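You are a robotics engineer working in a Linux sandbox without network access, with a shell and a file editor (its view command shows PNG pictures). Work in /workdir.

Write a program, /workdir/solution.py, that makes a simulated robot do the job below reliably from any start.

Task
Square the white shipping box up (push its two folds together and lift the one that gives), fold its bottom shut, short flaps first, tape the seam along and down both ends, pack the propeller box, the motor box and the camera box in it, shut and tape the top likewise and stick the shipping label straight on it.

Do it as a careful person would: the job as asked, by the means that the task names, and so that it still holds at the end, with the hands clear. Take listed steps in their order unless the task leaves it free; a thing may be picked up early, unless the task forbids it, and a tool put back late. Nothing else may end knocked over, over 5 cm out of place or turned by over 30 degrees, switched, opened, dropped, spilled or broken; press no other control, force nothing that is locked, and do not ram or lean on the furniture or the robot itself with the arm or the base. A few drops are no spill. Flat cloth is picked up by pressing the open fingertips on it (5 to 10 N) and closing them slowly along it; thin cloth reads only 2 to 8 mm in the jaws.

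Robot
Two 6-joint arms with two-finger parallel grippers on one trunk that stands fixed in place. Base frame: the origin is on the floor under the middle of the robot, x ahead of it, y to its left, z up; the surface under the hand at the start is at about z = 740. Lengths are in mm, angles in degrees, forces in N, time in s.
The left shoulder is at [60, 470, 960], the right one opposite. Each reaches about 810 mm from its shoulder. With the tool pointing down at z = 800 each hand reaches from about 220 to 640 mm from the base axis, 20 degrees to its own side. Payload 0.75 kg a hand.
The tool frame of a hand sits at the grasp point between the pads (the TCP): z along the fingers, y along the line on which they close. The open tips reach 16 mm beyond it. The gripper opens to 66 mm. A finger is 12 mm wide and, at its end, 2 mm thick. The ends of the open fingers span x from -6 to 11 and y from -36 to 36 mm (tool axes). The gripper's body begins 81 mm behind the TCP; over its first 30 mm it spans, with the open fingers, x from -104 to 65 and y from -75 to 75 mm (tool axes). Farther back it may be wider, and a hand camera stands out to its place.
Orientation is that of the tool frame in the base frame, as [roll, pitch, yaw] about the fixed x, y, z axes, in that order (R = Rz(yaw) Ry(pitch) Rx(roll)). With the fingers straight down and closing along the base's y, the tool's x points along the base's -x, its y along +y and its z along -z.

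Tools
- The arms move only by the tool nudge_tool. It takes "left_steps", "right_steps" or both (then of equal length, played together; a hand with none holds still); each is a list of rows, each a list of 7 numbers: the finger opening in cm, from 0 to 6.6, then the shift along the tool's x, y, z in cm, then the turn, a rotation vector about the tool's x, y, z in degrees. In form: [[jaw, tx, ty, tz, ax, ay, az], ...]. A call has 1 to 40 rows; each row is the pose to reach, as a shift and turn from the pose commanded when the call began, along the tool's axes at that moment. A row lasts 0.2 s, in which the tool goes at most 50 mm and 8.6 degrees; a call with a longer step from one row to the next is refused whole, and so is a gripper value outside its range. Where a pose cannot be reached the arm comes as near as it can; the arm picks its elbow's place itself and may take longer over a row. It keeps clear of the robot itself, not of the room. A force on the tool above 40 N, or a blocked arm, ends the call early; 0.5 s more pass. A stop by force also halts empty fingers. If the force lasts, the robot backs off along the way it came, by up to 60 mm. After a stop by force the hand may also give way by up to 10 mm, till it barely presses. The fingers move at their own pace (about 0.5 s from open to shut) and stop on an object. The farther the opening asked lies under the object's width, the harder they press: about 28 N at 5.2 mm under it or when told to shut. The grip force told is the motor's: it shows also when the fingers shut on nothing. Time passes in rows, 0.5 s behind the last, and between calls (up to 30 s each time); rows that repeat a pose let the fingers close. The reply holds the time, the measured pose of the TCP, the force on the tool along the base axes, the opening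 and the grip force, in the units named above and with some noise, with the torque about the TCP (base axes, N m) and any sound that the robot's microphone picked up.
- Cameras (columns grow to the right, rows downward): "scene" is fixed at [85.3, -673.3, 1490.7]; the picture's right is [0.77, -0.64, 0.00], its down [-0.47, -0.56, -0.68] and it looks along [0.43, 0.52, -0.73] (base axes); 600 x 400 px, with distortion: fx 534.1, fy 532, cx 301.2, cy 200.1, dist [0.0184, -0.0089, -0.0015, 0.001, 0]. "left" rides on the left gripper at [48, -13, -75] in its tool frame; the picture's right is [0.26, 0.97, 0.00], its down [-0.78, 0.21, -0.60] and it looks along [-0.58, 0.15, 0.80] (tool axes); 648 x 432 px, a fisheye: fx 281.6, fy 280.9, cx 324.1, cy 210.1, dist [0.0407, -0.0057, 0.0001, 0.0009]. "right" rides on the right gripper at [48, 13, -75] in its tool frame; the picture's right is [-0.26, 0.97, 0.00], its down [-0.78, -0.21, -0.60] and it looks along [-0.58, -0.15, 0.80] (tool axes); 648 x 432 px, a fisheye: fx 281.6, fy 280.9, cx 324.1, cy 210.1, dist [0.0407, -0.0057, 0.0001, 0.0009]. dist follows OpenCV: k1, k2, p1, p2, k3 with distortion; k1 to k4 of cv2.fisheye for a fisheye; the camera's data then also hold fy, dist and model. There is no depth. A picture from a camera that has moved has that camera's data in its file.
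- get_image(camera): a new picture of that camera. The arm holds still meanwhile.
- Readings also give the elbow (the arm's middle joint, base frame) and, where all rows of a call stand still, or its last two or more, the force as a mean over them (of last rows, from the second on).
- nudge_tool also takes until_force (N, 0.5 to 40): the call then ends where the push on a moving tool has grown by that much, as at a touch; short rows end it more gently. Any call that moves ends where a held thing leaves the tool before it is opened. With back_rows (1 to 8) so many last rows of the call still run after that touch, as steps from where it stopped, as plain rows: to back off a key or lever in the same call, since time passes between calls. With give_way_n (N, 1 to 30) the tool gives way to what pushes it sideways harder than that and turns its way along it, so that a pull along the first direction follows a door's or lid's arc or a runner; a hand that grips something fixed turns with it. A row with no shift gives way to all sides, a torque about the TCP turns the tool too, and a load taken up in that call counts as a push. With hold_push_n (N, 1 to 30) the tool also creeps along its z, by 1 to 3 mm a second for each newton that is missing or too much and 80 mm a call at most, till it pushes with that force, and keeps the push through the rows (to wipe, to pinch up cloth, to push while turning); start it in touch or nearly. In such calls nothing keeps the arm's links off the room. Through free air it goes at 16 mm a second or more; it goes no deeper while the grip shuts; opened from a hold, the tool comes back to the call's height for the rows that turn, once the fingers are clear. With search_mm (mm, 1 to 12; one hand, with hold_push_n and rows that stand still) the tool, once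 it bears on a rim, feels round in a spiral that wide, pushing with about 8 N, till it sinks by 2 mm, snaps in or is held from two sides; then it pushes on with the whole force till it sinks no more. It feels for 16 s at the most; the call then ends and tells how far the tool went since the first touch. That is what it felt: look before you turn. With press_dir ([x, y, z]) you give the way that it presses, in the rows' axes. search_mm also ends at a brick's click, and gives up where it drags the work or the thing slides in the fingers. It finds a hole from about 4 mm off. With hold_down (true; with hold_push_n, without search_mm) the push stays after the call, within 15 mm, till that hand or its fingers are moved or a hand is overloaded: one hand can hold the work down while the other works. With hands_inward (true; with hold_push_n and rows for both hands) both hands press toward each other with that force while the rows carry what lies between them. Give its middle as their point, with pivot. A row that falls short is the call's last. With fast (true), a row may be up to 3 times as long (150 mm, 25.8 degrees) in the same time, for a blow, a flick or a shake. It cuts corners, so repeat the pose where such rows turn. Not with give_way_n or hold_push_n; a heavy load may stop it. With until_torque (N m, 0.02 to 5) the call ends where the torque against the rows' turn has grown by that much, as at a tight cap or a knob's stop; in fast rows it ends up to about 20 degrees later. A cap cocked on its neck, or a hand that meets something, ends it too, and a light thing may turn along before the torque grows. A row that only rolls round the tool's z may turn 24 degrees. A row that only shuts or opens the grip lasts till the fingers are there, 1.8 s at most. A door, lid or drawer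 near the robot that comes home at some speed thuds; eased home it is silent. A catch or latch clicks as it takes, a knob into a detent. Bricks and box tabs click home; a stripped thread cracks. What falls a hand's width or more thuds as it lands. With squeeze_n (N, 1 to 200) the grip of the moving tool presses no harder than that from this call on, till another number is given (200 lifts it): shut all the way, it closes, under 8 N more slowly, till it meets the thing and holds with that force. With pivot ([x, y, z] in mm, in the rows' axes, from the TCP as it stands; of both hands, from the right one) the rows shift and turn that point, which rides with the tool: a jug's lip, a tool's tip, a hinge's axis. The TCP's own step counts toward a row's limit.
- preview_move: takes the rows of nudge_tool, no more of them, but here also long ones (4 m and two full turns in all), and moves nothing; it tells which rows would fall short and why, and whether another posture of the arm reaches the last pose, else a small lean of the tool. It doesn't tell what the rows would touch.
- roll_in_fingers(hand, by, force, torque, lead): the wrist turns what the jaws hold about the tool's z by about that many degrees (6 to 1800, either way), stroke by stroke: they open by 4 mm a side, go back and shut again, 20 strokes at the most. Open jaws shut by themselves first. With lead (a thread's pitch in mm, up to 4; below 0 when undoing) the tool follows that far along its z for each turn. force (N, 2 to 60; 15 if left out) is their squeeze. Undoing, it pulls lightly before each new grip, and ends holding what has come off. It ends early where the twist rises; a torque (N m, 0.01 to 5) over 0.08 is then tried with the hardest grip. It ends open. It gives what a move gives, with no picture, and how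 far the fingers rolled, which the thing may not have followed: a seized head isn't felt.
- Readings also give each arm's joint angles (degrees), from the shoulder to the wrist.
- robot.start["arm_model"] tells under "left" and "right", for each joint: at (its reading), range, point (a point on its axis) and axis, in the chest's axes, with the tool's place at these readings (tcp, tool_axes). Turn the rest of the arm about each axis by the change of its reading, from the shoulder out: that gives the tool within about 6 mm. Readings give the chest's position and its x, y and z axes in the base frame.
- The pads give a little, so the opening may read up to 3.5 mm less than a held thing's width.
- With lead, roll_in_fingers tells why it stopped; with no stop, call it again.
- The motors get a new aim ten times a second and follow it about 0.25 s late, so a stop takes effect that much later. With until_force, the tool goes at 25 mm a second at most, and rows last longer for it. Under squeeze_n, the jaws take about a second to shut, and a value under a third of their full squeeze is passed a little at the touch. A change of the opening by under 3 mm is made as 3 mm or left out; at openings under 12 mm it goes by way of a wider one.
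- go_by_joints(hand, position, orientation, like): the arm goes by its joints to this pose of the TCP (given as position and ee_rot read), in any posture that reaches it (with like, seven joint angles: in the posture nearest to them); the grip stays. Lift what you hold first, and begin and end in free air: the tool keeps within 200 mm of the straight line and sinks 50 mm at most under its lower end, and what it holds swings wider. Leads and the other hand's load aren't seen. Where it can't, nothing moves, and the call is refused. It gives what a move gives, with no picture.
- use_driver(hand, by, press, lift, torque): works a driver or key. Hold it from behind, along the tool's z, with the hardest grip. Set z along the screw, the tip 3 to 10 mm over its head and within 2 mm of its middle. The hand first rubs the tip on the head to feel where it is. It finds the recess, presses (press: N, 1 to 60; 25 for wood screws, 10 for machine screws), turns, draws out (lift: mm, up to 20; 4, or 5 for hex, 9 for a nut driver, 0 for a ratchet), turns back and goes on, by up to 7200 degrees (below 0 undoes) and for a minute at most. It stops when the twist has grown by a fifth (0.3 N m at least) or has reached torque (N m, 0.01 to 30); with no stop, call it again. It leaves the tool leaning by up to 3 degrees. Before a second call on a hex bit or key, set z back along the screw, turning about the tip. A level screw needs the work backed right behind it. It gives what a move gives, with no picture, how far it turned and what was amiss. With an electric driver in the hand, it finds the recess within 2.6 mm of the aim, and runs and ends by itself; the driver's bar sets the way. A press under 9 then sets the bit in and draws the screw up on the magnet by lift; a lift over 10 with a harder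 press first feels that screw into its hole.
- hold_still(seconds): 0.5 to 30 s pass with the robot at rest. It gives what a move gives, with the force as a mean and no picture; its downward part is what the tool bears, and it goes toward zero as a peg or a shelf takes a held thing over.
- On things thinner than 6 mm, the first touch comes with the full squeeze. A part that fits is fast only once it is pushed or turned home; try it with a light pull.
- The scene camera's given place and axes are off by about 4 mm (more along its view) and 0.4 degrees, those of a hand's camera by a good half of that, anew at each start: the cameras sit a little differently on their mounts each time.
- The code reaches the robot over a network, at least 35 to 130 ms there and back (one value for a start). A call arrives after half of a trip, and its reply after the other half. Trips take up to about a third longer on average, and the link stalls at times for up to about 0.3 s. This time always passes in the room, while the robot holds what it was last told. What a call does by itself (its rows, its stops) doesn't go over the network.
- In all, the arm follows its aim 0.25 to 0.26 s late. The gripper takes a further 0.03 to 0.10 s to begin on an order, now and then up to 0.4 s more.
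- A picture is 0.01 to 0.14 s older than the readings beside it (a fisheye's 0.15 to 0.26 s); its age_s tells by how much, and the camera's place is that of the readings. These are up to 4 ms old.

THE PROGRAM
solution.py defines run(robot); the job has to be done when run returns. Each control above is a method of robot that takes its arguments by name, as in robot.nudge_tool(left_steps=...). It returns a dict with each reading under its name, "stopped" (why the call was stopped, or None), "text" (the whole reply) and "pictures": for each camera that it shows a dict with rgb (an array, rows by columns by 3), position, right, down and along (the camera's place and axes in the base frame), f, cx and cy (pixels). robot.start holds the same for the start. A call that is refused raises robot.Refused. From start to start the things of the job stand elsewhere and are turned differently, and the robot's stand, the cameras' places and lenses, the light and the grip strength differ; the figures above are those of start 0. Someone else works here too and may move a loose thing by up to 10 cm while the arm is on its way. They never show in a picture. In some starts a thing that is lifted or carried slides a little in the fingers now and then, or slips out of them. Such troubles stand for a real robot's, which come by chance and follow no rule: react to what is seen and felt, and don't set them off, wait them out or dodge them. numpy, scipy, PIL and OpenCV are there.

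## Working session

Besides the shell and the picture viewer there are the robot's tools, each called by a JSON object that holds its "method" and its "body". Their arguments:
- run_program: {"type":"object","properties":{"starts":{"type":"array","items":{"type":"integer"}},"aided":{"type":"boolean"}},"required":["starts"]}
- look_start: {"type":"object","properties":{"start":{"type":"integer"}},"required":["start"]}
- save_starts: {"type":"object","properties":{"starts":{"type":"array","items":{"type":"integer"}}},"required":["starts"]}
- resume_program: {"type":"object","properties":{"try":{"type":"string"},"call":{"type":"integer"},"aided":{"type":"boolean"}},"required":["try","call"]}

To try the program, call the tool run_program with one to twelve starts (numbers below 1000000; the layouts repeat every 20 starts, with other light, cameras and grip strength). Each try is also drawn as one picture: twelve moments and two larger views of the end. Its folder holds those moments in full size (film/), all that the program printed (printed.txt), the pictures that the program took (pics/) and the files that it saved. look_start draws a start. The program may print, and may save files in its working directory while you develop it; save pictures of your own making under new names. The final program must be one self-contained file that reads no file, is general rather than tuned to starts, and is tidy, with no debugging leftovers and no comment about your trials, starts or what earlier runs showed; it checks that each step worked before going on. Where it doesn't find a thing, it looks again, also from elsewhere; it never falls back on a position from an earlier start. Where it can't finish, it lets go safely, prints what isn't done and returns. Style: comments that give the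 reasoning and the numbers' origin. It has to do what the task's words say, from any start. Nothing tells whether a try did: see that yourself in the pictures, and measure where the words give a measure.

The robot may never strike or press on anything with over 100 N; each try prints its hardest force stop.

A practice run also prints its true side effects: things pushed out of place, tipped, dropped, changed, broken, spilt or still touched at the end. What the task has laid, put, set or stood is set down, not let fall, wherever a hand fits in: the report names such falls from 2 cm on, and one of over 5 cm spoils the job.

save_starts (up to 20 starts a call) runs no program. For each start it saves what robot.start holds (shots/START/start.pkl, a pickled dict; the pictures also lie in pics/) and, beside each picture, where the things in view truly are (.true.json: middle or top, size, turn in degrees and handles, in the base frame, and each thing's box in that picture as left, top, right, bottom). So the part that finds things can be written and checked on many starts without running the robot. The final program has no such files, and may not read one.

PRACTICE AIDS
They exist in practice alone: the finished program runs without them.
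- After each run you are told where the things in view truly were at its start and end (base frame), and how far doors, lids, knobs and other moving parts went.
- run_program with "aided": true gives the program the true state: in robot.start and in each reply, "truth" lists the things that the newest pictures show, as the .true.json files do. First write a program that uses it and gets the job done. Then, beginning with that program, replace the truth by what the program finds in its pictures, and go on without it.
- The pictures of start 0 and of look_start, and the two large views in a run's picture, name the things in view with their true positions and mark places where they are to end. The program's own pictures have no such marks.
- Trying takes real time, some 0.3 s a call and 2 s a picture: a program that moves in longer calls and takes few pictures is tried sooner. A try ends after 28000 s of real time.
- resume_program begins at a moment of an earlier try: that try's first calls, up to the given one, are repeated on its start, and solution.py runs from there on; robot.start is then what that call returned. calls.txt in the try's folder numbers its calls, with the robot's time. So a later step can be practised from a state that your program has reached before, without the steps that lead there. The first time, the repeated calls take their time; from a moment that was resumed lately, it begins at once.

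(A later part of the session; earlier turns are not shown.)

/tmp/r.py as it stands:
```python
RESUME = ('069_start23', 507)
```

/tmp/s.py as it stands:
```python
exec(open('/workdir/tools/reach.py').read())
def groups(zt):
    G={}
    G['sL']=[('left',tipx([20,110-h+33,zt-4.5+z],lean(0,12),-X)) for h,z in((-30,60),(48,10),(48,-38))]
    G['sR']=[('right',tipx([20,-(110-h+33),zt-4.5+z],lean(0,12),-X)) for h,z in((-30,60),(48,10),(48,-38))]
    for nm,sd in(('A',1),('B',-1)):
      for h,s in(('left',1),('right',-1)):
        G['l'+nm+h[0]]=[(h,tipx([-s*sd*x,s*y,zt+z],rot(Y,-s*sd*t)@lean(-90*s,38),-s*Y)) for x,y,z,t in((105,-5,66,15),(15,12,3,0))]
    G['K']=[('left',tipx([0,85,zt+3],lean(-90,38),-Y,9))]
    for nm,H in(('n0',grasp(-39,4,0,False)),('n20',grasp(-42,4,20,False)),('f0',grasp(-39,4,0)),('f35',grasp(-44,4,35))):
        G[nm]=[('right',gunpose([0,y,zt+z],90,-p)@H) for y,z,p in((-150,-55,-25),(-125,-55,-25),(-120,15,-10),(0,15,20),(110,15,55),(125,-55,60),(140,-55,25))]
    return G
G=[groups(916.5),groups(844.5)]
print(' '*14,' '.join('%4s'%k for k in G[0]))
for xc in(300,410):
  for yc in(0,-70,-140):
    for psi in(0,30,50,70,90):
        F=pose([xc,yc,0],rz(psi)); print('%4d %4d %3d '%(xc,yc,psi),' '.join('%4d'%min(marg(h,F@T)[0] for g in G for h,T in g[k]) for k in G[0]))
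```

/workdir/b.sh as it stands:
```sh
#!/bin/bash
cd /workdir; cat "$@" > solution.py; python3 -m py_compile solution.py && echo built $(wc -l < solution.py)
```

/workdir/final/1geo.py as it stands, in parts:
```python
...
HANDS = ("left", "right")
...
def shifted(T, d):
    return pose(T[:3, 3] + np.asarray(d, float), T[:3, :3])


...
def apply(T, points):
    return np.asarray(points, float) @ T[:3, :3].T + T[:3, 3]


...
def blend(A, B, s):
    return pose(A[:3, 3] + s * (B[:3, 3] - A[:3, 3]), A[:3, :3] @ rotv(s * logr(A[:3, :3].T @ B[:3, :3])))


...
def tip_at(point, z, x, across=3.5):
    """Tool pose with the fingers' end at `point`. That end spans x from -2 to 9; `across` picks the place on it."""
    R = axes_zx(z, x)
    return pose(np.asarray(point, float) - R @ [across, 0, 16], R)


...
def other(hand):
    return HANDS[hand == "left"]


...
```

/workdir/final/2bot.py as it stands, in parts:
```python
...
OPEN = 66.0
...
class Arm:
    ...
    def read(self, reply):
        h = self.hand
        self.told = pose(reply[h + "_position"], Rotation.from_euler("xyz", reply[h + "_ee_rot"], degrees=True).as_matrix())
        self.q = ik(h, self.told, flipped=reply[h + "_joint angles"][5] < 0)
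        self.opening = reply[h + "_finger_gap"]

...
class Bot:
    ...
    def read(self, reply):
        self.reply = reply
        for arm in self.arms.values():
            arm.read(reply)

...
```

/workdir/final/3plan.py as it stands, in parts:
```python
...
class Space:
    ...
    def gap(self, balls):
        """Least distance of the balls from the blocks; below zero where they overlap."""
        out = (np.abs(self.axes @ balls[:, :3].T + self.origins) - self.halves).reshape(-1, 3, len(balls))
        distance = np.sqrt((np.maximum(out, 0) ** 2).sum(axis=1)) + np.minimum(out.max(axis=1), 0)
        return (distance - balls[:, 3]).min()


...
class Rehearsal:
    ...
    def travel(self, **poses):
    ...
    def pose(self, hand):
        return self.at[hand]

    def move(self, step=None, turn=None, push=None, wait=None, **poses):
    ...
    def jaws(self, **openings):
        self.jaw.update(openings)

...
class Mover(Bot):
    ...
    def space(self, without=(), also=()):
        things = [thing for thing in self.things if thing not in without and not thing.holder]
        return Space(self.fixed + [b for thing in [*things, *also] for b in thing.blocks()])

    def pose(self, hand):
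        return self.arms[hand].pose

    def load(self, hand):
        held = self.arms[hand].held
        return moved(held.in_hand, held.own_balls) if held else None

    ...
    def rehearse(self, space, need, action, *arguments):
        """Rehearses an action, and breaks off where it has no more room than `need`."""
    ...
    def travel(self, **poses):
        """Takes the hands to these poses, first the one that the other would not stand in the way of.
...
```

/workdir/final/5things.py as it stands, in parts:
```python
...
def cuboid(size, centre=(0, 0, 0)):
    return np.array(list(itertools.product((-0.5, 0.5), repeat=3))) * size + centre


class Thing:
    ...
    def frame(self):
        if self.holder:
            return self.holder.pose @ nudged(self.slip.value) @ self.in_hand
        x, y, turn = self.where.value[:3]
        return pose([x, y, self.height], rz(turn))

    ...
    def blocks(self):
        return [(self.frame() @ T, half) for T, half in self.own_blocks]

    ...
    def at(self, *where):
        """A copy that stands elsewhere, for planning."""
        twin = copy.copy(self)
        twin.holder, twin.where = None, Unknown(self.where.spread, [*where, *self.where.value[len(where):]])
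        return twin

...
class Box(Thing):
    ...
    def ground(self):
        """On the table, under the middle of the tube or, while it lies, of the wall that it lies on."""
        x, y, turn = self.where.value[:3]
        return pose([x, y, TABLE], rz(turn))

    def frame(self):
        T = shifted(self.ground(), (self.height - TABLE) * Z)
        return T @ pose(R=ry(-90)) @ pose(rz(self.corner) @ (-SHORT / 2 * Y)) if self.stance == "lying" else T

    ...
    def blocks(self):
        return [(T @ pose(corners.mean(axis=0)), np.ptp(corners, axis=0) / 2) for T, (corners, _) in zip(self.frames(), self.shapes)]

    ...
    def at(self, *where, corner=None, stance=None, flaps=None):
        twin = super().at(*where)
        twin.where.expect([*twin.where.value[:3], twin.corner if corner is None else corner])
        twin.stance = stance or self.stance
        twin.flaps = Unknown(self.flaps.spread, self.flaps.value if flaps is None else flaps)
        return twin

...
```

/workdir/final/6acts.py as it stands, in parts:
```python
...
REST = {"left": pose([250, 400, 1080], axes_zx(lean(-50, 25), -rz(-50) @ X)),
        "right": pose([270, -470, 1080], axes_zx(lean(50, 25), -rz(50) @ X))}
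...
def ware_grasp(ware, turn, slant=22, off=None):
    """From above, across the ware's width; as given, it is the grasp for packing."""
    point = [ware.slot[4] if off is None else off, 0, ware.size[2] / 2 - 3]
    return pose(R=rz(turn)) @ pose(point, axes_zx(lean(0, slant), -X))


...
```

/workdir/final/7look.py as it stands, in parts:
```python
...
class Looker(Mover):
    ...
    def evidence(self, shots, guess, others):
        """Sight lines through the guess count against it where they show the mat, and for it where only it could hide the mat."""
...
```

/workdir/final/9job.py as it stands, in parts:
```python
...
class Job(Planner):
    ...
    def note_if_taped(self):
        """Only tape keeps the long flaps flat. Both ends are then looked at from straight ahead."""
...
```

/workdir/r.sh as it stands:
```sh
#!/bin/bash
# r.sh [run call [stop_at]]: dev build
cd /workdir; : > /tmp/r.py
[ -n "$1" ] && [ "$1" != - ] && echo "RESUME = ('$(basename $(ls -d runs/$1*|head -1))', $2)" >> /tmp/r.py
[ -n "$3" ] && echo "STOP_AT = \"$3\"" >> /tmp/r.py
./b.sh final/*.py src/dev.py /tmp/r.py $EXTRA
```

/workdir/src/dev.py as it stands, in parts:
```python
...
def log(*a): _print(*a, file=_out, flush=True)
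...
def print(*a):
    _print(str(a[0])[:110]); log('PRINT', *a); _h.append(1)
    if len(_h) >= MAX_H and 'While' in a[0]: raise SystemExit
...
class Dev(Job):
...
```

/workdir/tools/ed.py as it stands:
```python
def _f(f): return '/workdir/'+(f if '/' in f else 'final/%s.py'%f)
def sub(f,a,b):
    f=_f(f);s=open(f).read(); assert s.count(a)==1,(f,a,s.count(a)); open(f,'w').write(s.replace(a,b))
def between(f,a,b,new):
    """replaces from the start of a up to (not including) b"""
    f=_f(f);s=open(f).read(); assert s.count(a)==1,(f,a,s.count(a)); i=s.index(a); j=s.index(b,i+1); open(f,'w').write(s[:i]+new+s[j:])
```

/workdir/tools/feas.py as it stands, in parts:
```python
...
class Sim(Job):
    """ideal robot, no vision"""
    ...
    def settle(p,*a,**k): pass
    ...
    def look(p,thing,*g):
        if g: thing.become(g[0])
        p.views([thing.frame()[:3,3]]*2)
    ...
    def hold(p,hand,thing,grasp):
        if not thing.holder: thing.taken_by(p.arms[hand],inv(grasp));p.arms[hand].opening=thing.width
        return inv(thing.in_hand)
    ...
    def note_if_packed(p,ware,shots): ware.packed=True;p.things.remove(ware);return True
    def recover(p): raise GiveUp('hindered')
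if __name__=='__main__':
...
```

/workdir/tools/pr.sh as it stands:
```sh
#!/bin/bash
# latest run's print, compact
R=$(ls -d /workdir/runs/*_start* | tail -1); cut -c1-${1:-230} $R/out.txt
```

{"method": "resume_program", "body": {"try": "069_start23", "call": 507, "aided": true}}

```text
start 23: the program ran to its end; ended at 1343 s after 220 calls; force stops 1, the hardest at 40 N; side effects: none; picture: runs/085_start23/film.png
truly, at the start (base frame, mm): white shipping box middle [305.0, -140.0, 742.0], turned -87.0 degrees; propeller box middle [365.0, 80.0, 755.0], turned -74.0 degrees; white shipping box inside top [261.0, -143.0, 818.0], turned -87.0 degrees; motor box middle [236.0, 113.0, 760.0], turned 98.0 degrees; camera box middle [264.0, 274.0, 757.0], turned 118.0 degrees; shipping label middle [487.0, 36.0, 815.0], turned -115.0 degrees; white shipping box front top flap middle [394.0, -135.0, 742.0], turned to 0.0 degrees (shut 90.0, open 0.0); white shipping box left top flap middle [388.0, -100.0, 748.0], turned to 0.0 degrees (shut 90.0, open 0.0); white shipping box back top flap middle [403.0, -285.0, 751.0], turned to 0.0 degrees (shut 90.0, open 0.0); white shipping box left wall middle [303.0, -105.0, 748.0], turned to 2.0 degrees (shut 90.0, open 0.0); white shipping box back wall middle [314.0, -290.0, 751.0], turned to 178.0 degrees (shut 90.0, open 0.0); white shipping box right top flap middle [401.0, -320.0, 744.0], turned to -0.0 degrees (shut 90.0, open 0.0); white shipping box right wall middle [316.0, -325.0, 744.0], turned to 2.0 degrees (shut 90.0, open 0.0); white shipping box front bottom flap middle [216.0, -146.0, 742.0], turned to 0.0 degrees (shut 90.0, open 0.0); white shipping box left bottom flap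 middle [218.0, -111.0, 748.0], turned to 0.0 degrees (shut 90.0, open 0.0); white shipping box back bottom flap middle [225.0, -295.0, 751.0], turned to 0.0 degrees (shut 90.0, open 0.0)
truly, at the end (base frame, mm): white shipping box middle [340.0, -232.0, 793.0], turned 155.0 degrees; shipping label middle [386.0, -131.0, 845.0], turned -114.0 degrees; green clip-in battery middle [330.0, 497.0, 754.0], turned -90.0 degrees; nose camera middle [232.0, 530.0, 750.0], turned -90.0 degrees; blue tape gun middle [432.0, -497.0, 769.0], turned 4.0 degrees; white shipping box front top flap middle [356.0, -197.0, 843.0], turned to 90.1 degrees (shut 90.0, open 0.0); purple flight controller middle [230.0, 600.0, 745.0], turned -90.0 degrees; top plate middle [333.0, 590.0, 747.0], turned -90.0 degrees; white shipping box left top flap middle [439.0, -192.0, 839.0], turned to 89.8 degrees (shut 90.0, open 0.0); white shipping box right top flap middle [305.0, -131.0, 839.0], turned to 89.9 degrees (shut 90.0, open 0.0); red trainer propeller middle [481.0, 550.0, 750.0], turned 0.0 degrees; white shipping box back top flap middle [388.0, -127.0, 843.0], turned to 90.2 degrees (shut 90.0, open 0.0); white shipping box left wall middle [474.0, -208.0, 792.0], turned to 89.9 degrees (shut 90.0, open 0.0)
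truly, parts that move: white shipping box front top flap turns from 90 (shut) to 0 (open) degrees: 0 at the start, -32.6 to 90.3 on the way, 90.1 at the end; white shipping box left top flap turns from 90 (shut) to 0 (open) degrees: 0 at the start, 0 to 90.1 on the way, 89.8 at the end; white shipping box back top flap turns from 90 (shut) to 0 (open) degrees: 0 at the start, -30.4 to 90.3 on the way, 90.2 at the end; white shipping box left wall turns from 90 (shut) to 0 (open) degrees: 2 at the start, 2 to 90 on the way, 89.9 at the end; white shipping box back wall turns from 90 (shut) to 0 (open) degrees: 178 at the start, 90 to 178 on the way, 90.1 at the end; white shipping box right top flap turns from 90 (shut) to 0 (open) degrees: -0 at the start, -0 to 90.1 on the way, 89.9 at the end; white shipping box right wall turns from 90 (shut) to 0 (open) degrees: 2 at the start, 2 to 90 on the way, 89.9 at the end; white shipping box front bottom flap turns from 90 (shut) to 0 (open) degrees: 0 at the start, 0 to 90 on the way, 89.9 at the end
The box is packed, taped and labelled.
```

```bash
cd /workdir && tools/pr.sh 170 | sed -E 's/ +/ /g'
```

```text
STEP 507 fold the top's long flaps t=0 cpu=0
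 507 fold shippi room 39 ((35, 35),)
 call 521 STOP stopped in row 8 (right hand): the force on the tool passed its limit at 40 N (the readings are from []
 532 look on bottom [ 369.7 -103.5 57.5 89.7] fl [86. 86. 48. 45.] met 0.75 | off [-1.9 2. 0.2] yaw 147.0 tilt 90 BB=90 BT=46 BW=90 FB=90 FT=46 LB=90 LT=87 LW=90
STEP 532 tape the top t=994 cpu=2
 532 pick tape g room 21 ()
 548 tape shippi room -1 (55, 0)
 tape room -1
 -1 right q5 [ 395. -127. 1035.] [ 48. -3. 119. -34. 6. 6.]
 25 right body [148. 30. 926.] 36 [214. -4. 876.]
 heard 564:rip 565:rip, rip 569:rip 573:rip, rip, rip, rip 574:rip 580:rip 581:rip, rip, snap, rip 585:snap
 586 put tape g room 23 ()
 603 look on bottom [ 370.8 -104.8 57.6 89.9] fl [90. 90. 90. 90.] met 0.75 | off [-1.5 2.5 0.2] yaw 147.0 tilt 90 BT=90 BW=90 FB=90 FT=90 LB=90 LT=90 LW=90 RT=90
 tape ############### ############### ##################################### facing 0.67 -0.47
STEP 613 stick the label on t=1146 cpu=3
 613 shove shippi room 8 (0, 50, -45) [ 370.8 -158.8 66.6 89.9]
 637 look on bottom [ 371.3 -158.7 66.3 89.5] fl [90. 90. 91. 90.] met 0.77 | off [-1.1 2.3 0.2] yaw 156.0 tilt 90 BT=90 BW=90 FB=90 FT=90 LT=90 LW=90 RT=90 RW=90
 637 peel label room 24 ()
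 648 hold label [492.9 31.8 919.2] -24.0 met 0.36 | off [-5.1 -0.2 -0.8] yaw -114.0 tilt 33 moved [0. 0. 0.] [0. 0. 0.]
 648 stick shippi room 17 (0,)
 649 hold label [492.9 31.7 919.3] -24.0 met 0.36 | off [-5.1 0.7 -1.7] yaw -114.0 tilt 33 moved [0. 0. 0.] [0. 0. 0.]
 699 look on bottom [ 370.3 -159.3 65.6 89.8] fl [90. 90. 91. 90.] met 0.75 | off [-1.7 2.9 -0.8] yaw 155.0 tilt 90 BT=90 BW=90 FT=90 LT=90 LW=90 RT=90 RW=90
 share (5, 2, 8) 18 0.00
STEP 699 put the tape gun back t=1304 cpu=7
 699 pick tape g room 61 ()
 709 put tape g room 84 ()
 710 hold tape gun [ 424.3 -677.4 843.7] 2.4 met 0.64 | off [ 2.3 0.6 -3.3] yaw 2.0 tilt 2 moved [-0. 0.7 -3.6] [ 0.3 -7.4 -0.7]
 725 look tape gun [ 433.7 -494. 769. ] 5.3 met -1.00 | off [1.7 3. 0. ] yaw 4.0 tilt 0
PRINT The box is packed, taped and labelled.
END 727 t=1343 cpu=7
```

View /workdir/runs/085_start23/film.png

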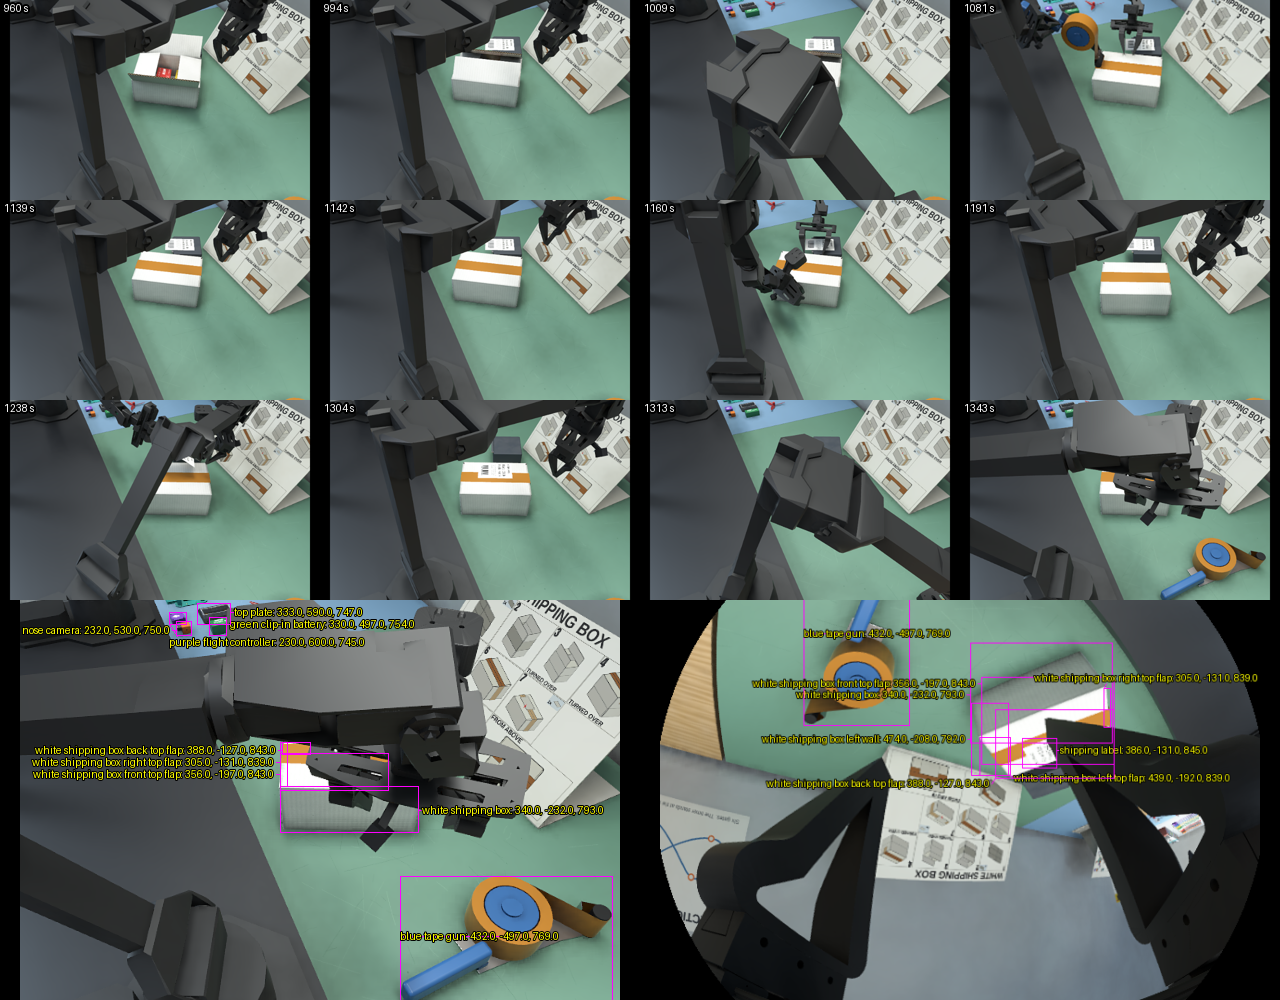

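```bash
cd /workdir
python3 - <<'E'
exec(open('/workdir/tools/ed.py').read())
sub('tools/feas.py',"    def recover(p)","    def note_if_taped(p): p.taped.add(p.box.stance)\n    def recover(p)")
E
export OMP_NUM_THREADS=1 OPENBLAS_NUM_THREADS=1; (V=1 timeout 560 python3 tools/feas.py 20 22 24 26 28 30 32 34 36 38 > v/fa.txt 2>&1 &) ; V=1 timeout 560 python3 tools/feas.py 21 23 25 27 29 31 33 35 37 39 > v/fb.txt 2>&1; sleep 5; grep -h "^[0-9][0-9] \|While" v/fa.txt v/fb.txt | cut -c1-200; python3 - <<'E'
import pickle,numpy as np
np.set_printoptions(suppress=True,precision=0,linewidth=220)
L=pickle.load(open('/workdir/v/layouts.pkl','rb'))
for k,l in L.items(): print(k,'edge %d ymax %d'%(l['mat'][:,0,0].min(),l['mat'][:,0,1].max()),*[np.round(l[n][:3]).astype(int) for n in ('shipping box','propeller box','motor box','camera box','label','leaflet','tape gun')])
E
```

```text
While trying to square the box: no room to carry the shipping box.
20 8s . . . . park:p slide:19 . . carry:-8
While trying to open the flat box: no room to open up the shipping box.
22 7s . . pick:7 . park:p . . park:m open_:-7
24 59s . . . . park:m pick:-3 . park:p . . park:p slide:15 . . carry:19 carry:12 . . . . . . . . park:c carry:18 . . . pick:7 . park:c . . . . carry:18 . . . . . shove:10 . . . .
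26 64s . . pick:2 . park:p pick:-3 . park:m slide:17 . . . park:c . carry:20 carry:21 . . . . . . carry:15 . . . . . . . carry:27 . . . . . . . . .
While trying to open the flat box: no room to open up the shipping box.
28 9s . . open_:-86
30 88s . . pick:2 . park:p . . park:m slide:16 . . carry:25 pick:8 . park:c carry:21 . . . . . . carry:28 . . . . . . . carry:33 . . . . . . . . .
32 60s . . . . park:p pick:-1 . park:c slide:18 . . . park:m . carry:25 carry:21 . . . . . . carry:33 . . . . . . . carry:42 . . . . . shove:12 . . . .
34 31s . . . . park:p slide:25 . . carry:19 . . park:m carry:26 . . . . . . carry:49 . . . . . pick:5 . carry:48 . . . . . . . . .
36 47s . . . . park:m pick:3 . park:c slide:12 . . carry:25 carry:21 . . . . . . . pick:3 . . . . . carry:17 . . . . . shove:8 . . . .
While trying to open the flat box: no room to open up the shipping box.
38 3s . . park:p open_:-40
While trying to pack the camera box: no room to pick up the camera box.
21 17s . . . . park:p . . park:m slide:14 . . carry:25 carry:21 . . . . . . carry:40 . . . . .
23 89s . . . . park:p . . park:c slide:12 . . . park:m . carry:24 carry:25 . . . . . . carry:19 . . . . . . . carry:18 . . . . . . . . .
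25 51s . . slide:16 . . carry:25 carry:26 . . . . . . carry:33 . pick:8 . park:c . . pick:2 . . . carry:24 . . . . . shove:14 . . . .
While trying to open the flat box: no room to open up the shipping box.
27 1s . . slide:15 open_:-9
29 44s . . . . park:p . . park:m slide:17 . . carry:25 carry:21 . . . . . . . . park:m carry:33 . . . . . . . carry:15 . . . . . shove:10 . . . .
31 34s . . . . park:p slide:30 . . carry:19 carry:19 . . . . . . carry:49 . . . . . . . carry:58 . . . . . . . . .
33 35s . . pick:1 . park:p . . park:m slide:31 . . carry:19 carry:29 . . . . . . . . park:c carry:33 . . . . . pick:5 . carry:47 . . . . . . . . .
35 98s . . . . park:p slide:30 . . carry:25 carry:21 . . . . . . carry:33 . . . . . . . carry:32 . . . . . . . . .
While trying to open the flat box: no room to open up the shipping box.
37 1s . . . . park:m slide:15 open_:-4
While trying to bend the long top flaps out: no room to carry the shipping box.
39 46s . . . . park:m pick:4 . park:p . . park:p slide:14 . . carry:16 carry:-3 creas:4 shove:19 . . . . . NOPARK:c carry:-10
20 edge 180 ymax 310 [ 443 -164   -8] [373  53  86] [262 162 -44] [235  -8  80] [491 114  12] [ 681 -192  -10] [ 429 -530    6]
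21 edge 180 ymax 310 [ 342 -147   29] [335 129 -83] [253  25 -79] [229 172  69] [500 107  -6] [ 730 -313    0] [ 385 -485   14]
22 edge 180 ymax 370 [ 321 -124   -4] [375  84 -83] [252  98 -87] [311 216  26] [482 140   5] [ 606 -174   -5] [ 347 -553   17]
23 edge 180 ymax 370 [ 303 -138    4] [361  82 -74] [231 116 -82] [258 277 -62] [483  39 -24] [ 725 -138    3] [ 435 -496    3]
24 edge 280 ymax 320 [ 434 -218   11] [443  -5  89] [321 -33 -28] [380 148  -2] [525  38  10] [ 844 -245    2] [ 561 -544   -3]
25 edge 180 ymax 470 [355 -43 -14] [295 386  27] [389 274 -20] [293 176   3] [506 242  35] [643 -87  14] [ 395 -417   -7]
26 edge 180 ymax 320 [ 333 -179    0] [343  56 -88] [505 -33 -50] [242  70  24] [465  86   0] [ 725 -244    0] [ 369 -563   11]
27 edge 280 ymax 310 [ 454 -160   -4] [426 213  77] [343  78 -19] [474  33 -88] [572  67  13] [ 825 -178  -12] [ 556 -577   -3]
28 edge 230 ymax 420 [ 492 -123  -32] [345  84  86] [262 -58 -88] [424 232 -53] [555 187  35] [ 771 -197   -4] [ 416 -507   23]
29 edge 230 ymax 370 [ 369 -139    6] [368  86  20] [562  15 -65] [345 234  -2] [559 166 -12] [ 777 -192  -10] [ 437 -505   13]
30 edge 230 ymax 310 [ 382 -182    0] [393  53 -88] [300   3 -86] [284 124 -41] [515  82   0] [ 772 -249    0] [ 417 -566   11]
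31 edge 280 ymax 410 [385 -72  -3] [472 112  -1] [463 290 -22] [369 240  75] [558 244 -12] [839 -90  -3] [ 552 -450    3]
32 edge 180 ymax 320 [ 423 -160  -12] [338  58 -86] [244  -5 -15] [245 122  77] [431 174 -15] [ 714 -312    3] [ 408 -559    3]
33 edge 280 ymax 320 [ 436 -179    0] [447  56 -88] [372  26 -44] [369 190  -6] [569  85   0] [ 827 -245    0] [ 473 -564   11]
34 edge 280 ymax 420 [ 432 -135  -19] [443 190 -86] [371 144 -12] [352 237 -53] [584 159 -11] [ 763 -178   -1] [ 486 -510   -3]
35 edge 220 ymax 360 [ 359 -175    6] [343  52  32] [371 254  -9] [270 221 -22] [513 153  21] [ 702 -152    5] [ 489 -484    7]
36 edge 180 ymax 320 [ 266 -129    6] [314 209  20] [362  54 -63] [241  90  64] [535  68 -14] [ 673 -302    3] [ 369 -597    6]
37 edge 280 ymax 360 [ 423 -124   -4] [468  98 -77] [343  86 -83] [448 238  53] [558 134   4] [770 -65   1] [ 454 -498   11]
38 edge 180 ymax 320 [ 329 -226  -17] [340 -42  22] [218 -28 -80] [367 143  17] [492  70  35] [ 666 -272  -13] [ 434 -587    1]
39 edge 330 ymax 320 [ 486 -226    8] [524  60  61] [365  -1 -48] [382 173 -96] [633 108   8] [ 811 -201   18] [ 527 -585   29]
```

```bash
cd /workdir && cat > tools/top.py <<'E'
def top(J, title='', extra=(), s=0.5):
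    im=np.full((int(760*s),int(1150*s),3),60,np.uint8)
    P=lambda p: np.round(np.column_stack([(480-np.atleast_2d(p)[:,1])*s,(860-np.atleast_2d(p)[:,0])*s])).astype(np.int32)
    cv2.fillConvexPoly(im,P(J.mat[:,0]),(70,140,100)); cv2.line(im,*P([[185,480],[185,-700]]),(0,0,0),1)
    for t in [*J.things,*extra]:
        c={'propeller box':(255,255,0),'motor box':(255,0,0),'camera box':(80,80,255),'tape gun':(255,140,0),'label feeder':(20,20,20)}.get(t.name,(255,255,255))
        if t in extra: c=(255,0,255)
        for T,h in t.blocks(): cv2.polylines(im,[cv2.convexHull(P(apply(T,cuboid(2*h))))],True,c,1)
    return cv2.putText(im,title,(5,20),0,0.7,(255,255,0),2)
def sheet(ims,cols=3):
    ims=ims+[ims[0]*0]*(-len(ims)%cols)
    cv2.imwrite('/workdir/v/m.png',np.vstack([np.hstack(ims[k:k+cols]) for k in range(0,len(ims),cols)])[...,::-1])
E
cat > /tmp/a.py <<'E'
__name__='x'; exec(open('/workdir/tools/feas.py').read()); exec(open('/workdir/tools/top.py').read())
sheet([top(Sim(k),str(k),s=0.45) for k in (20,21,22,27,28,37,38,39,26)])
E
python3 /tmp/a.py; awk '/^2[02] |^28 |^38 /{print buf $0; buf=""; next} /^[0-9][0-9] /{buf=""; next} {buf=buf $0 "\n"}' v/fa.txt | cut -c1-150 | sed -E 's/ +/ /g' | grep -v "^ *[12][0-9] " | head -50
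```

```text
 () [373. 53. 86.] pick room 10
 62 left q2 [373. 53. 767.] [-53. 47. 73. -0. 60. 38.]
 park propeller box True [373. 53. 86.] [270. 280. 0.] 0s
 () [ 402. -175. 0. 2.] open_up room 11
 (1,) [ 402. -175. 0. 35.] [333. -87. 10. 45.] stand_up room 11
 ((0, 0),) [333. -87. 10. 45.] [333. -87. 10. 90.] carry room -8
 60 both apart [ 315. 23. 1023.] [ 351. -197. 1023.]
While trying to square the box: no room to carry the shipping box.
 () [375. 84. -83.] pick room 7
 7 left things [375. 84. 767.] 31 [421. 71. 812.]
 30 left q2 [375. 84. 767.] [ -55. 58. 54. 11. 86. -154.]
 park propeller box True [375. 84. -83.] [470. 340. 180.] 1s
 park motor box True [252. 98. -87.] [270. 340. 0.] 0s
 () [ 321. -124. -4. 2.] open_up room -7
While trying to open the flat box: no room to open up the shipping box.
 () [ 492. -123. -32. 2.] open_up room -86
 -86 left stretch [555. -25. 757.]
 -52 left q2 [560. -16. 756.] [-30. 85. 11. -56. 87. 96.]
While trying to open the flat box: no room to open up the shipping box.
 () [340. -42. 22.] pick room 13
 park propeller box True [340. -42. 22.] [270. 280. -0.] 0s
 () [ 329. -226. -17. 2.] open_up room -40
 -36 left q2 [ 364. -113. 757.] [-59. 80. 12. -15. 73. 53.]
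 -24 right body [ 248. -485. 757.] 15 [ 179. -519. 828.]
While trying to open the flat box: no room to open up the shipping box.
38 3s . . park:p open_:-40
```

View /workdir/v/m.png

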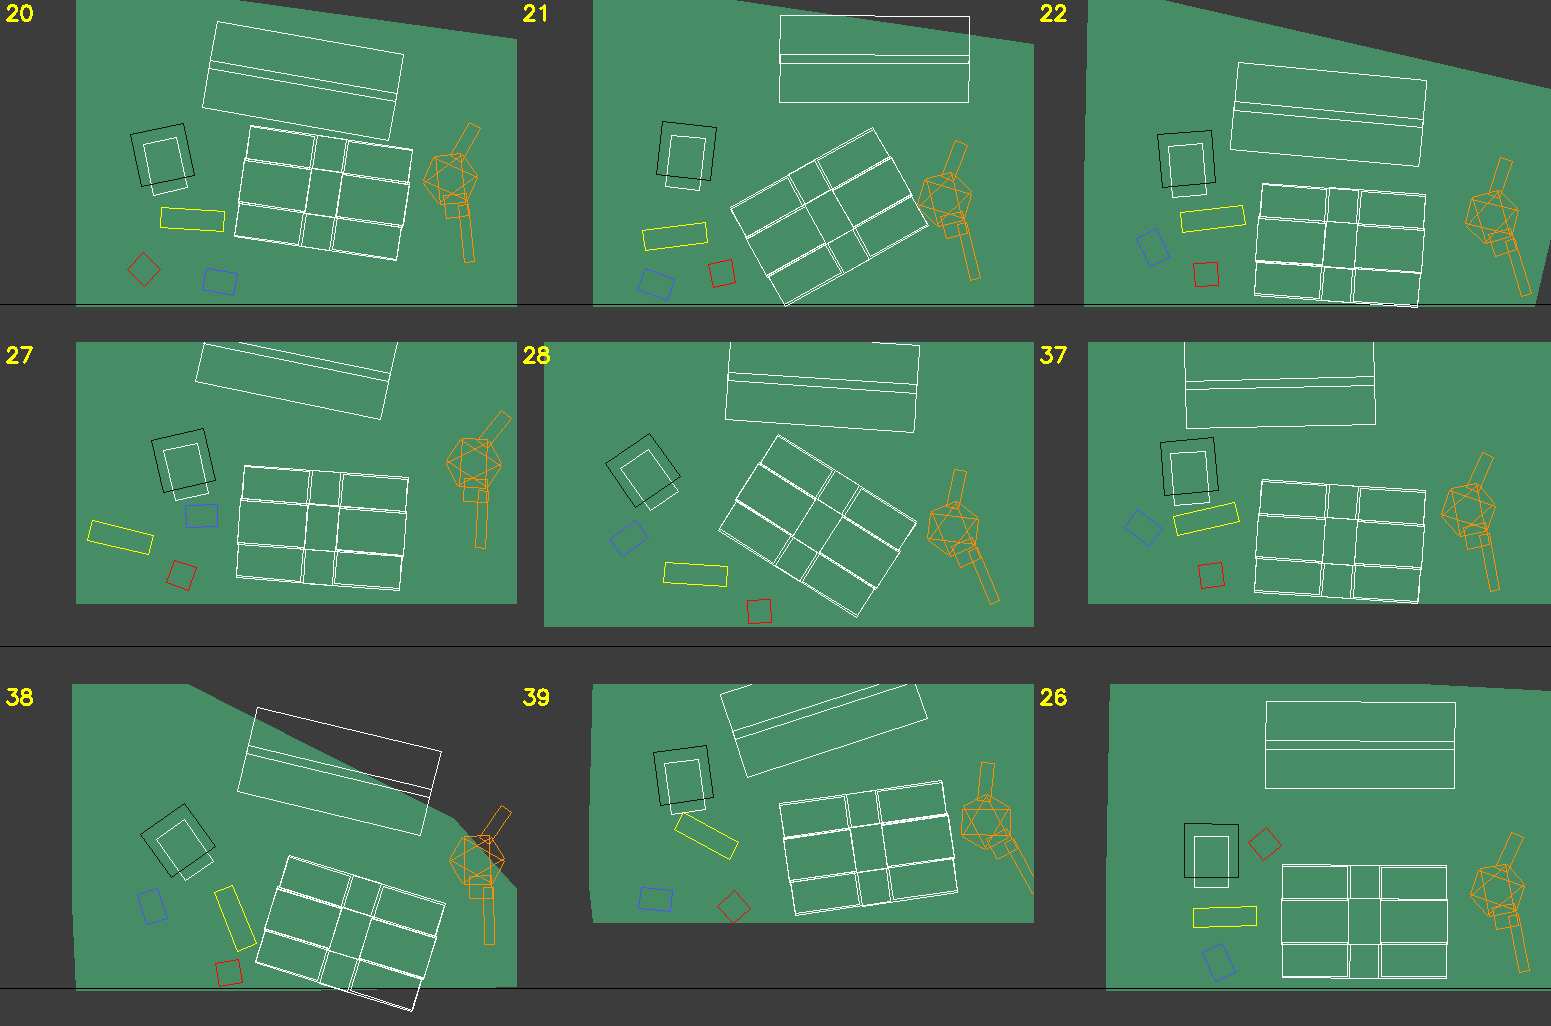

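```bash
cd /workdir && cat > /tmp/y.py <<'E'
def _work(s):
    box=s.box
    s.travel(left=REST['left'])
    for force,(dx,dy,da),(px,py) in [(5,(-20,40,0),(0,-75)),(5,(0,0,15),(0,-75)),(9,(30,-40,-20),(0,-75)),(3,(0,40,10),(0,-75)),(6,(20,-30,-10),(-20,-170))]:
        start=box.ground(); x,y,a=box.where.value[:3]; there=box.at(x+dx,y+dy,a+da); end=there.ground()
        def on(g,h): return g@tip_at([px,py,h],-Z,-X)
        s.jaws(right=OPEN); s.travel(right=on(start,60)); s.move(right=on(start,16),step=10); s.settle('right')
        s.move(right=on(start,7),step=3,push={'right':-force*Z},wait=2)
        z0=s.pose('right')[2,3]
        s.move(right=[on(blend(start,end,k),7) for k in np.linspace(0,1,5)],step=6,turn=2,push={'right':-force*Z})
        P=s.pose('right'); s.move(right=on(end,60),step=10)
        log('force',force,'tip z',z0-16,'hand short',(P-on(end,7))[:3,3],'%.1f'%gap(P,on(end,7))[1],'want',there.where.value)
        s.look(box,there,box.at())
    raise SystemExit
Dev.work=_work
E
EXTRA=/tmp/y.py ./r.sh 069_start25 80
cat > /tmp/a.py <<'E'
__name__='x'; exec(open('/workdir/tools/feas.py').read())
def pick2(bot, thing, hand, grasp, away):
    T=thing.frame()@grasp
    bot.jaws(**{hand: min(OPEN, thing.width + 18)})
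    bot.travel(**{other(hand): REST[other(hand)]})
    bot.travel(**{hand:shifted(T,75*away)}); bot.move(**{hand:T}); bot.hold(hand,thing,grasp); bot.move(**{hand:shifted(T,75*away)})
for k in L:
    J=Sim(k)
    for w in J.wares:
        sp=J.space([*J.wares]); out=[]
        pk=max(J.rehearse(sp,-99,pick,w,'left',ware_grasp(w,t)).room for t in range(0,360,90 if w.size[0]==w.width else 180))
        if pk>8: continue
        for hand in HANDS:
            R=[]
            for t in range(0,360,90 if w.size[0]==w.width else 180):
                for sl in (-30,-15,0,11,22,32,42,55):
                    for off in {140:(-45,0,45),70:(-12,0,12),52:(0,)}[w.size[0]]:
                        g=ware_grasp(w,t,sl,off); z=(w.frame()@g)[:3,2]
                        for n,away in enumerate((Z,-z)):
                            R.append((int(min(30,J.rehearse(sp,-30,pick2,w,hand,g,away).room)),t,sl,off,n))
            R.sort(key=lambda r:(-r[0],abs(r[2]-10)+abs(r[3])+r[4])); out+=[hand[0],*R[:2]]
        print(k,w.name[0],w.where.value,'pack %d'%pk,*out)
E
python3 /tmp/a.py | sed -E 's/ +/ /g; s/, /,/g'
```

```text
built 2334
20 c [235. -8. 80.] pack -14 l (-9,180,32,-12,0) (-9,180,32,-12,1) r (-11,0,-15,12,0) (-11,0,-15,12,1)
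21 c [229. 172. 69.] pack -15 l (-2,180,55,-12,0) (-2,180,55,-12,1) r (-29,0,22,12,0) (-29,0,22,12,1)
23 c [258. 277. -62.] pack -1 l (30,0,-30,12,0) (30,0,-30,12,1) r (-41,180,42,-12,1) (-42,180,55,0,1)
24 p [443. -5. 89.] pack -3 l (-1,180,22,45,0) (-1,180,22,45,1) r (11,0,42,-45,1) (9,0,32,-45,1)
25 m [389. 274. -20.] pack 1 l (30,0,11,0,1) (29,0,11,0,0) r (-44,90,55,0,1) (-47,90,55,0,0)
26 p [343. 56. -88.] pack 2 l (24,180,11,-45,0) (20,0,0,45,0) r (30,180,22,-45,0) (30,180,22,-45,1)
26 m [505. -33. -50.] pack -3 l (-3,0,22,0,0) (-3,0,22,0,1) r (20,90,32,0,0) (20,90,32,0,1)
27 c [474. 33. -88.] pack -20 l (-11,0,55,0,0) (-11,0,55,0,1) r (11,180,55,-12,1) (8,180,42,-12,1)
29 m [562. 15. -65.] pack -29 l (-4,0,32,0,0) (-4,0,32,0,1) r (17,90,55,0,0) (17,90,55,0,1)
30 p [393. 53. -88.] pack 2 l (20,0,0,45,0) (20,180,0,-45,0) r (30,180,22,-45,0) (30,180,22,-45,1)
32 c [245. 122. 77.] pack -2 l (5,180,55,-12,0) (5,180,55,-12,1) r (-7,0,11,12,0) (-7,0,11,12,1)
33 p [447. 56. -88.] pack 2 l (14,0,55,-45,1) (13,0,55,-45,0) r (30,180,32,-45,0) (30,180,32,-45,1)
34 c [352. 237. -53.] pack 4 l (30,0,11,0,0) (30,0,11,0,1) r (-71,180,55,-12,1) (-74,180,55,0,1)
36 c [241. 90. 64.] pack 0 l (17,180,55,-12,0) (17,180,55,-12,1) r (-3,0,11,12,0) (-3,0,11,12,1)
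37 p [468. 98. -77.] pack -15 l (9,0,55,-45,1) (-1,0,42,-45,1) r (-12,180,55,-45,0) (-12,180,55,-45,1)
39 p [524. 60. 61.] pack -34 l (-27,180,22,-45,0) (-27,180,22,-45,1) r (29,0,42,-45,1) (27,0,32,-45,1)
```

{"method": "resume_program", "body": {"try": "069_start25", "call": 80, "aided": true}}

```text
start 25: the program ran to its end; ended at 234 s after 55 calls; force stops 0; side effects: none; picture: runs/086_start25/film.png
truly, at the start (base frame, mm): white shipping box middle [354.0, -49.0, 742.0], turned -104.0 degrees; propeller box middle [299.0, 381.0, 755.0], turned 26.0 degrees; white shipping box inside top [311.0, -38.0, 818.0], turned -104.0 degrees; motor box middle [392.0, 268.0, 760.0], turned -111.0 degrees; camera box middle [293.0, 171.0, 757.0], turned -177.0 degrees; shipping label middle [509.0, 235.0, 815.0], turned -55.0 degrees; white shipping box left wall middle [363.0, -15.0, 748.0], turned to 2.0 degrees (shut 90.0, open 0.0); label feeder middle [530.0, 250.0, 777.0], turned -55.0 degrees; white shipping box left bottom flap middle [280.0, 6.0, 748.0], turned to 0.0 degrees (shut 90.0, open 0.0); white shipping box left top flap middle [445.0, -36.0, 748.0], turned to 0.0 degrees (shut 90.0, open 0.0); white shipping box front bottom flap middle [268.0, -27.0, 742.0], turned to 0.0 degrees (shut 90.0, open 0.0); white shipping box front top flap middle [440.0, -71.0, 742.0], turned to 0.0 degrees (shut 90.0, open 0.0); white shipping box back wall middle [317.0, -194.0, 751.0], turned to 178.0 degrees (shut 90.0, open 0.0); white shipping box back bottom flap middle [231.0, -172.0, 751.0], turned to 0.0 degrees (shut 90.0, open 0.0); white shipping box back top flap middle [403.0, -216.0, 751.0], turned to 0.0 degrees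 (shut 90.0, open 0.0); green clip-in battery middle [330.0, 597.0, 754.0], turned -90.0 degrees
truly, at the end (base frame, mm): white shipping box middle [361.0, -15.0, 742.0], turned -94.0 degrees; propeller box middle [299.0, 381.0, 755.0], turned 26.0 degrees; white shipping box inside top [316.0, -12.0, 818.0], turned -94.0 degrees; motor box middle [392.0, 268.0, 760.0], turned -111.0 degrees; camera box middle [293.0, 171.0, 757.0], turned -177.0 degrees; shipping label middle [509.0, 235.0, 815.0], turned -55.0 degrees; white shipping box left bottom flap middle [279.0, 26.0, 748.0], turned to 0.0 degrees (shut 90.0, open 0.0); white shipping box front bottom flap middle [272.0, -8.0, 742.0], turned to 0.1 degrees (shut 90.0, open 0.0); white shipping box right top flap middle [431.0, -206.0, 744.0], turned to 0.0 degrees (shut 90.0, open 0.0); white shipping box left wall middle [363.0, 20.0, 748.0], turned to 2.0 degrees (shut 90.0, open 0.0); white shipping box back top flap middle [438.0, -172.0, 751.0], turned to 0.0 degrees (shut 90.0, open 0.0); white shipping box right wall middle [346.0, -200.0, 744.0], turned to 2.0 degrees (shut 90.0, open 0.0); white shipping box back wall middle [349.0, -165.0, 751.0], turned to 178.0 degrees (shut 90.0, open 0.0); white shipping box left top flap middle [448.0, 13.0, 748.0], turned to -0.2 degrees (shut 90.0, open 0.0); white shipping box right bottom flap middle [262.0, -193.0, 744.0], turned to 0.0 degrees (shut 90.0, open 0.0); white shipping box back bottom flap middle [260.0, -158.0, 751.0], turned to 0.0 degrees (shut 90.0, open 0.0)
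truly, parts that move: white shipping box left wall turns from 90 (shut) to 0 (open) degrees: 2 at the start, 2 to 2 on the way, 2 at the end; white shipping box left bottom flap turns from 90 (shut) to 0 (open) degrees: 0 at the start, 0 to 0 on the way, 0 at the end; white shipping box left top flap turns from 90 (shut) to 0 (open) degrees: 0 at the start, -0.2 to 0 on the way, -0.2 at the end; white shipping box front bottom flap turns from 90 (shut) to 0 (open) degrees: 0 at the start, 0 to 0.1 on the way, 0.1 at the end; white shipping box front top flap turns from 90 (shut) to 0 (open) degrees: 0 at the start, 0 to 0.6 on the way, 0.5 at the end; white shipping box back wall turns from 90 (shut) to 0 (open) degrees: 178 at the start, 178 to 178 on the way, 178 at the end; white shipping box back bottom flap turns from 90 (shut) to 0 (open) degrees: 0 at the start, 0 to 0 on the way, 0 at the end; white shipping box back top flap turns from 90 (shut) to 0 (open) degrees: 0 at the start, 0 to 0 on the way, 0 at the end
```

```bash
cd /workdir && tools/pr.sh 150 | sed -E 's/ +/ /g'
```

```text
force 5 tip z 751.3843438349331 hand short [ 7.1 -4.8 4.1] 0.6 want [335.1 -2.8 -13.6 2.4]
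 92 look lying [342.9 -7.1 -14.1 2.3] fl [0. 0. 0. 0.] met 0.78 | off [ 1.9 5.9 -0.2] yaw -105.0 tilt 0 BW=178
force 5 tip z 751.2173855968181 hand short [-4.5 4.2 4.6] 1.0 want [342.9 -7.1 0.9 2.3]
 102 look lying [356.2 -4.2 -8.7 2. ] fl [0. 0. 0. 0.] met 0.77 | off [ 1.2 5.8 -0.2] yaw -100.0 tilt 0 BW=178
force 9 tip z 751.2130931105731 hand short [0.8 5.5 4.8] 1.1 want [386.2 -44.2 -28.7 2. ]
 113 look lying [362.7 -30.2 -14.1 2.2] fl [0. 0. 0. 0.] met 0.80 | off [ 1.7 6.8 -0.2] yaw -105.0 tilt 0 BW=178
force 3 tip z 751.214132893776 hand short [ 3.1 -2.4 4.2] 0.5 want [362.7 9.8 -4.1 2.2]
 124 look lying [366. 6.8 -4.1 2.4] fl [0. 0. 0. 0.] met 0.80 | off [ 1. 5.8 -0.2] yaw -95.0 tilt 0 BW=178
force 6 tip z 750.068640819986 hand short [-0.2 3.6 2.7] 0.9 want [386. -23.2 -14.1 2.4]
 135 look lying [361.9 -9. -3.5 2.4] fl [0. 0. 0. 0.] met 0.80 | off [ 0.9 6. -0.2] yaw -94.0 tilt 0 BW=178
END 135 t=234 cpu=3
```

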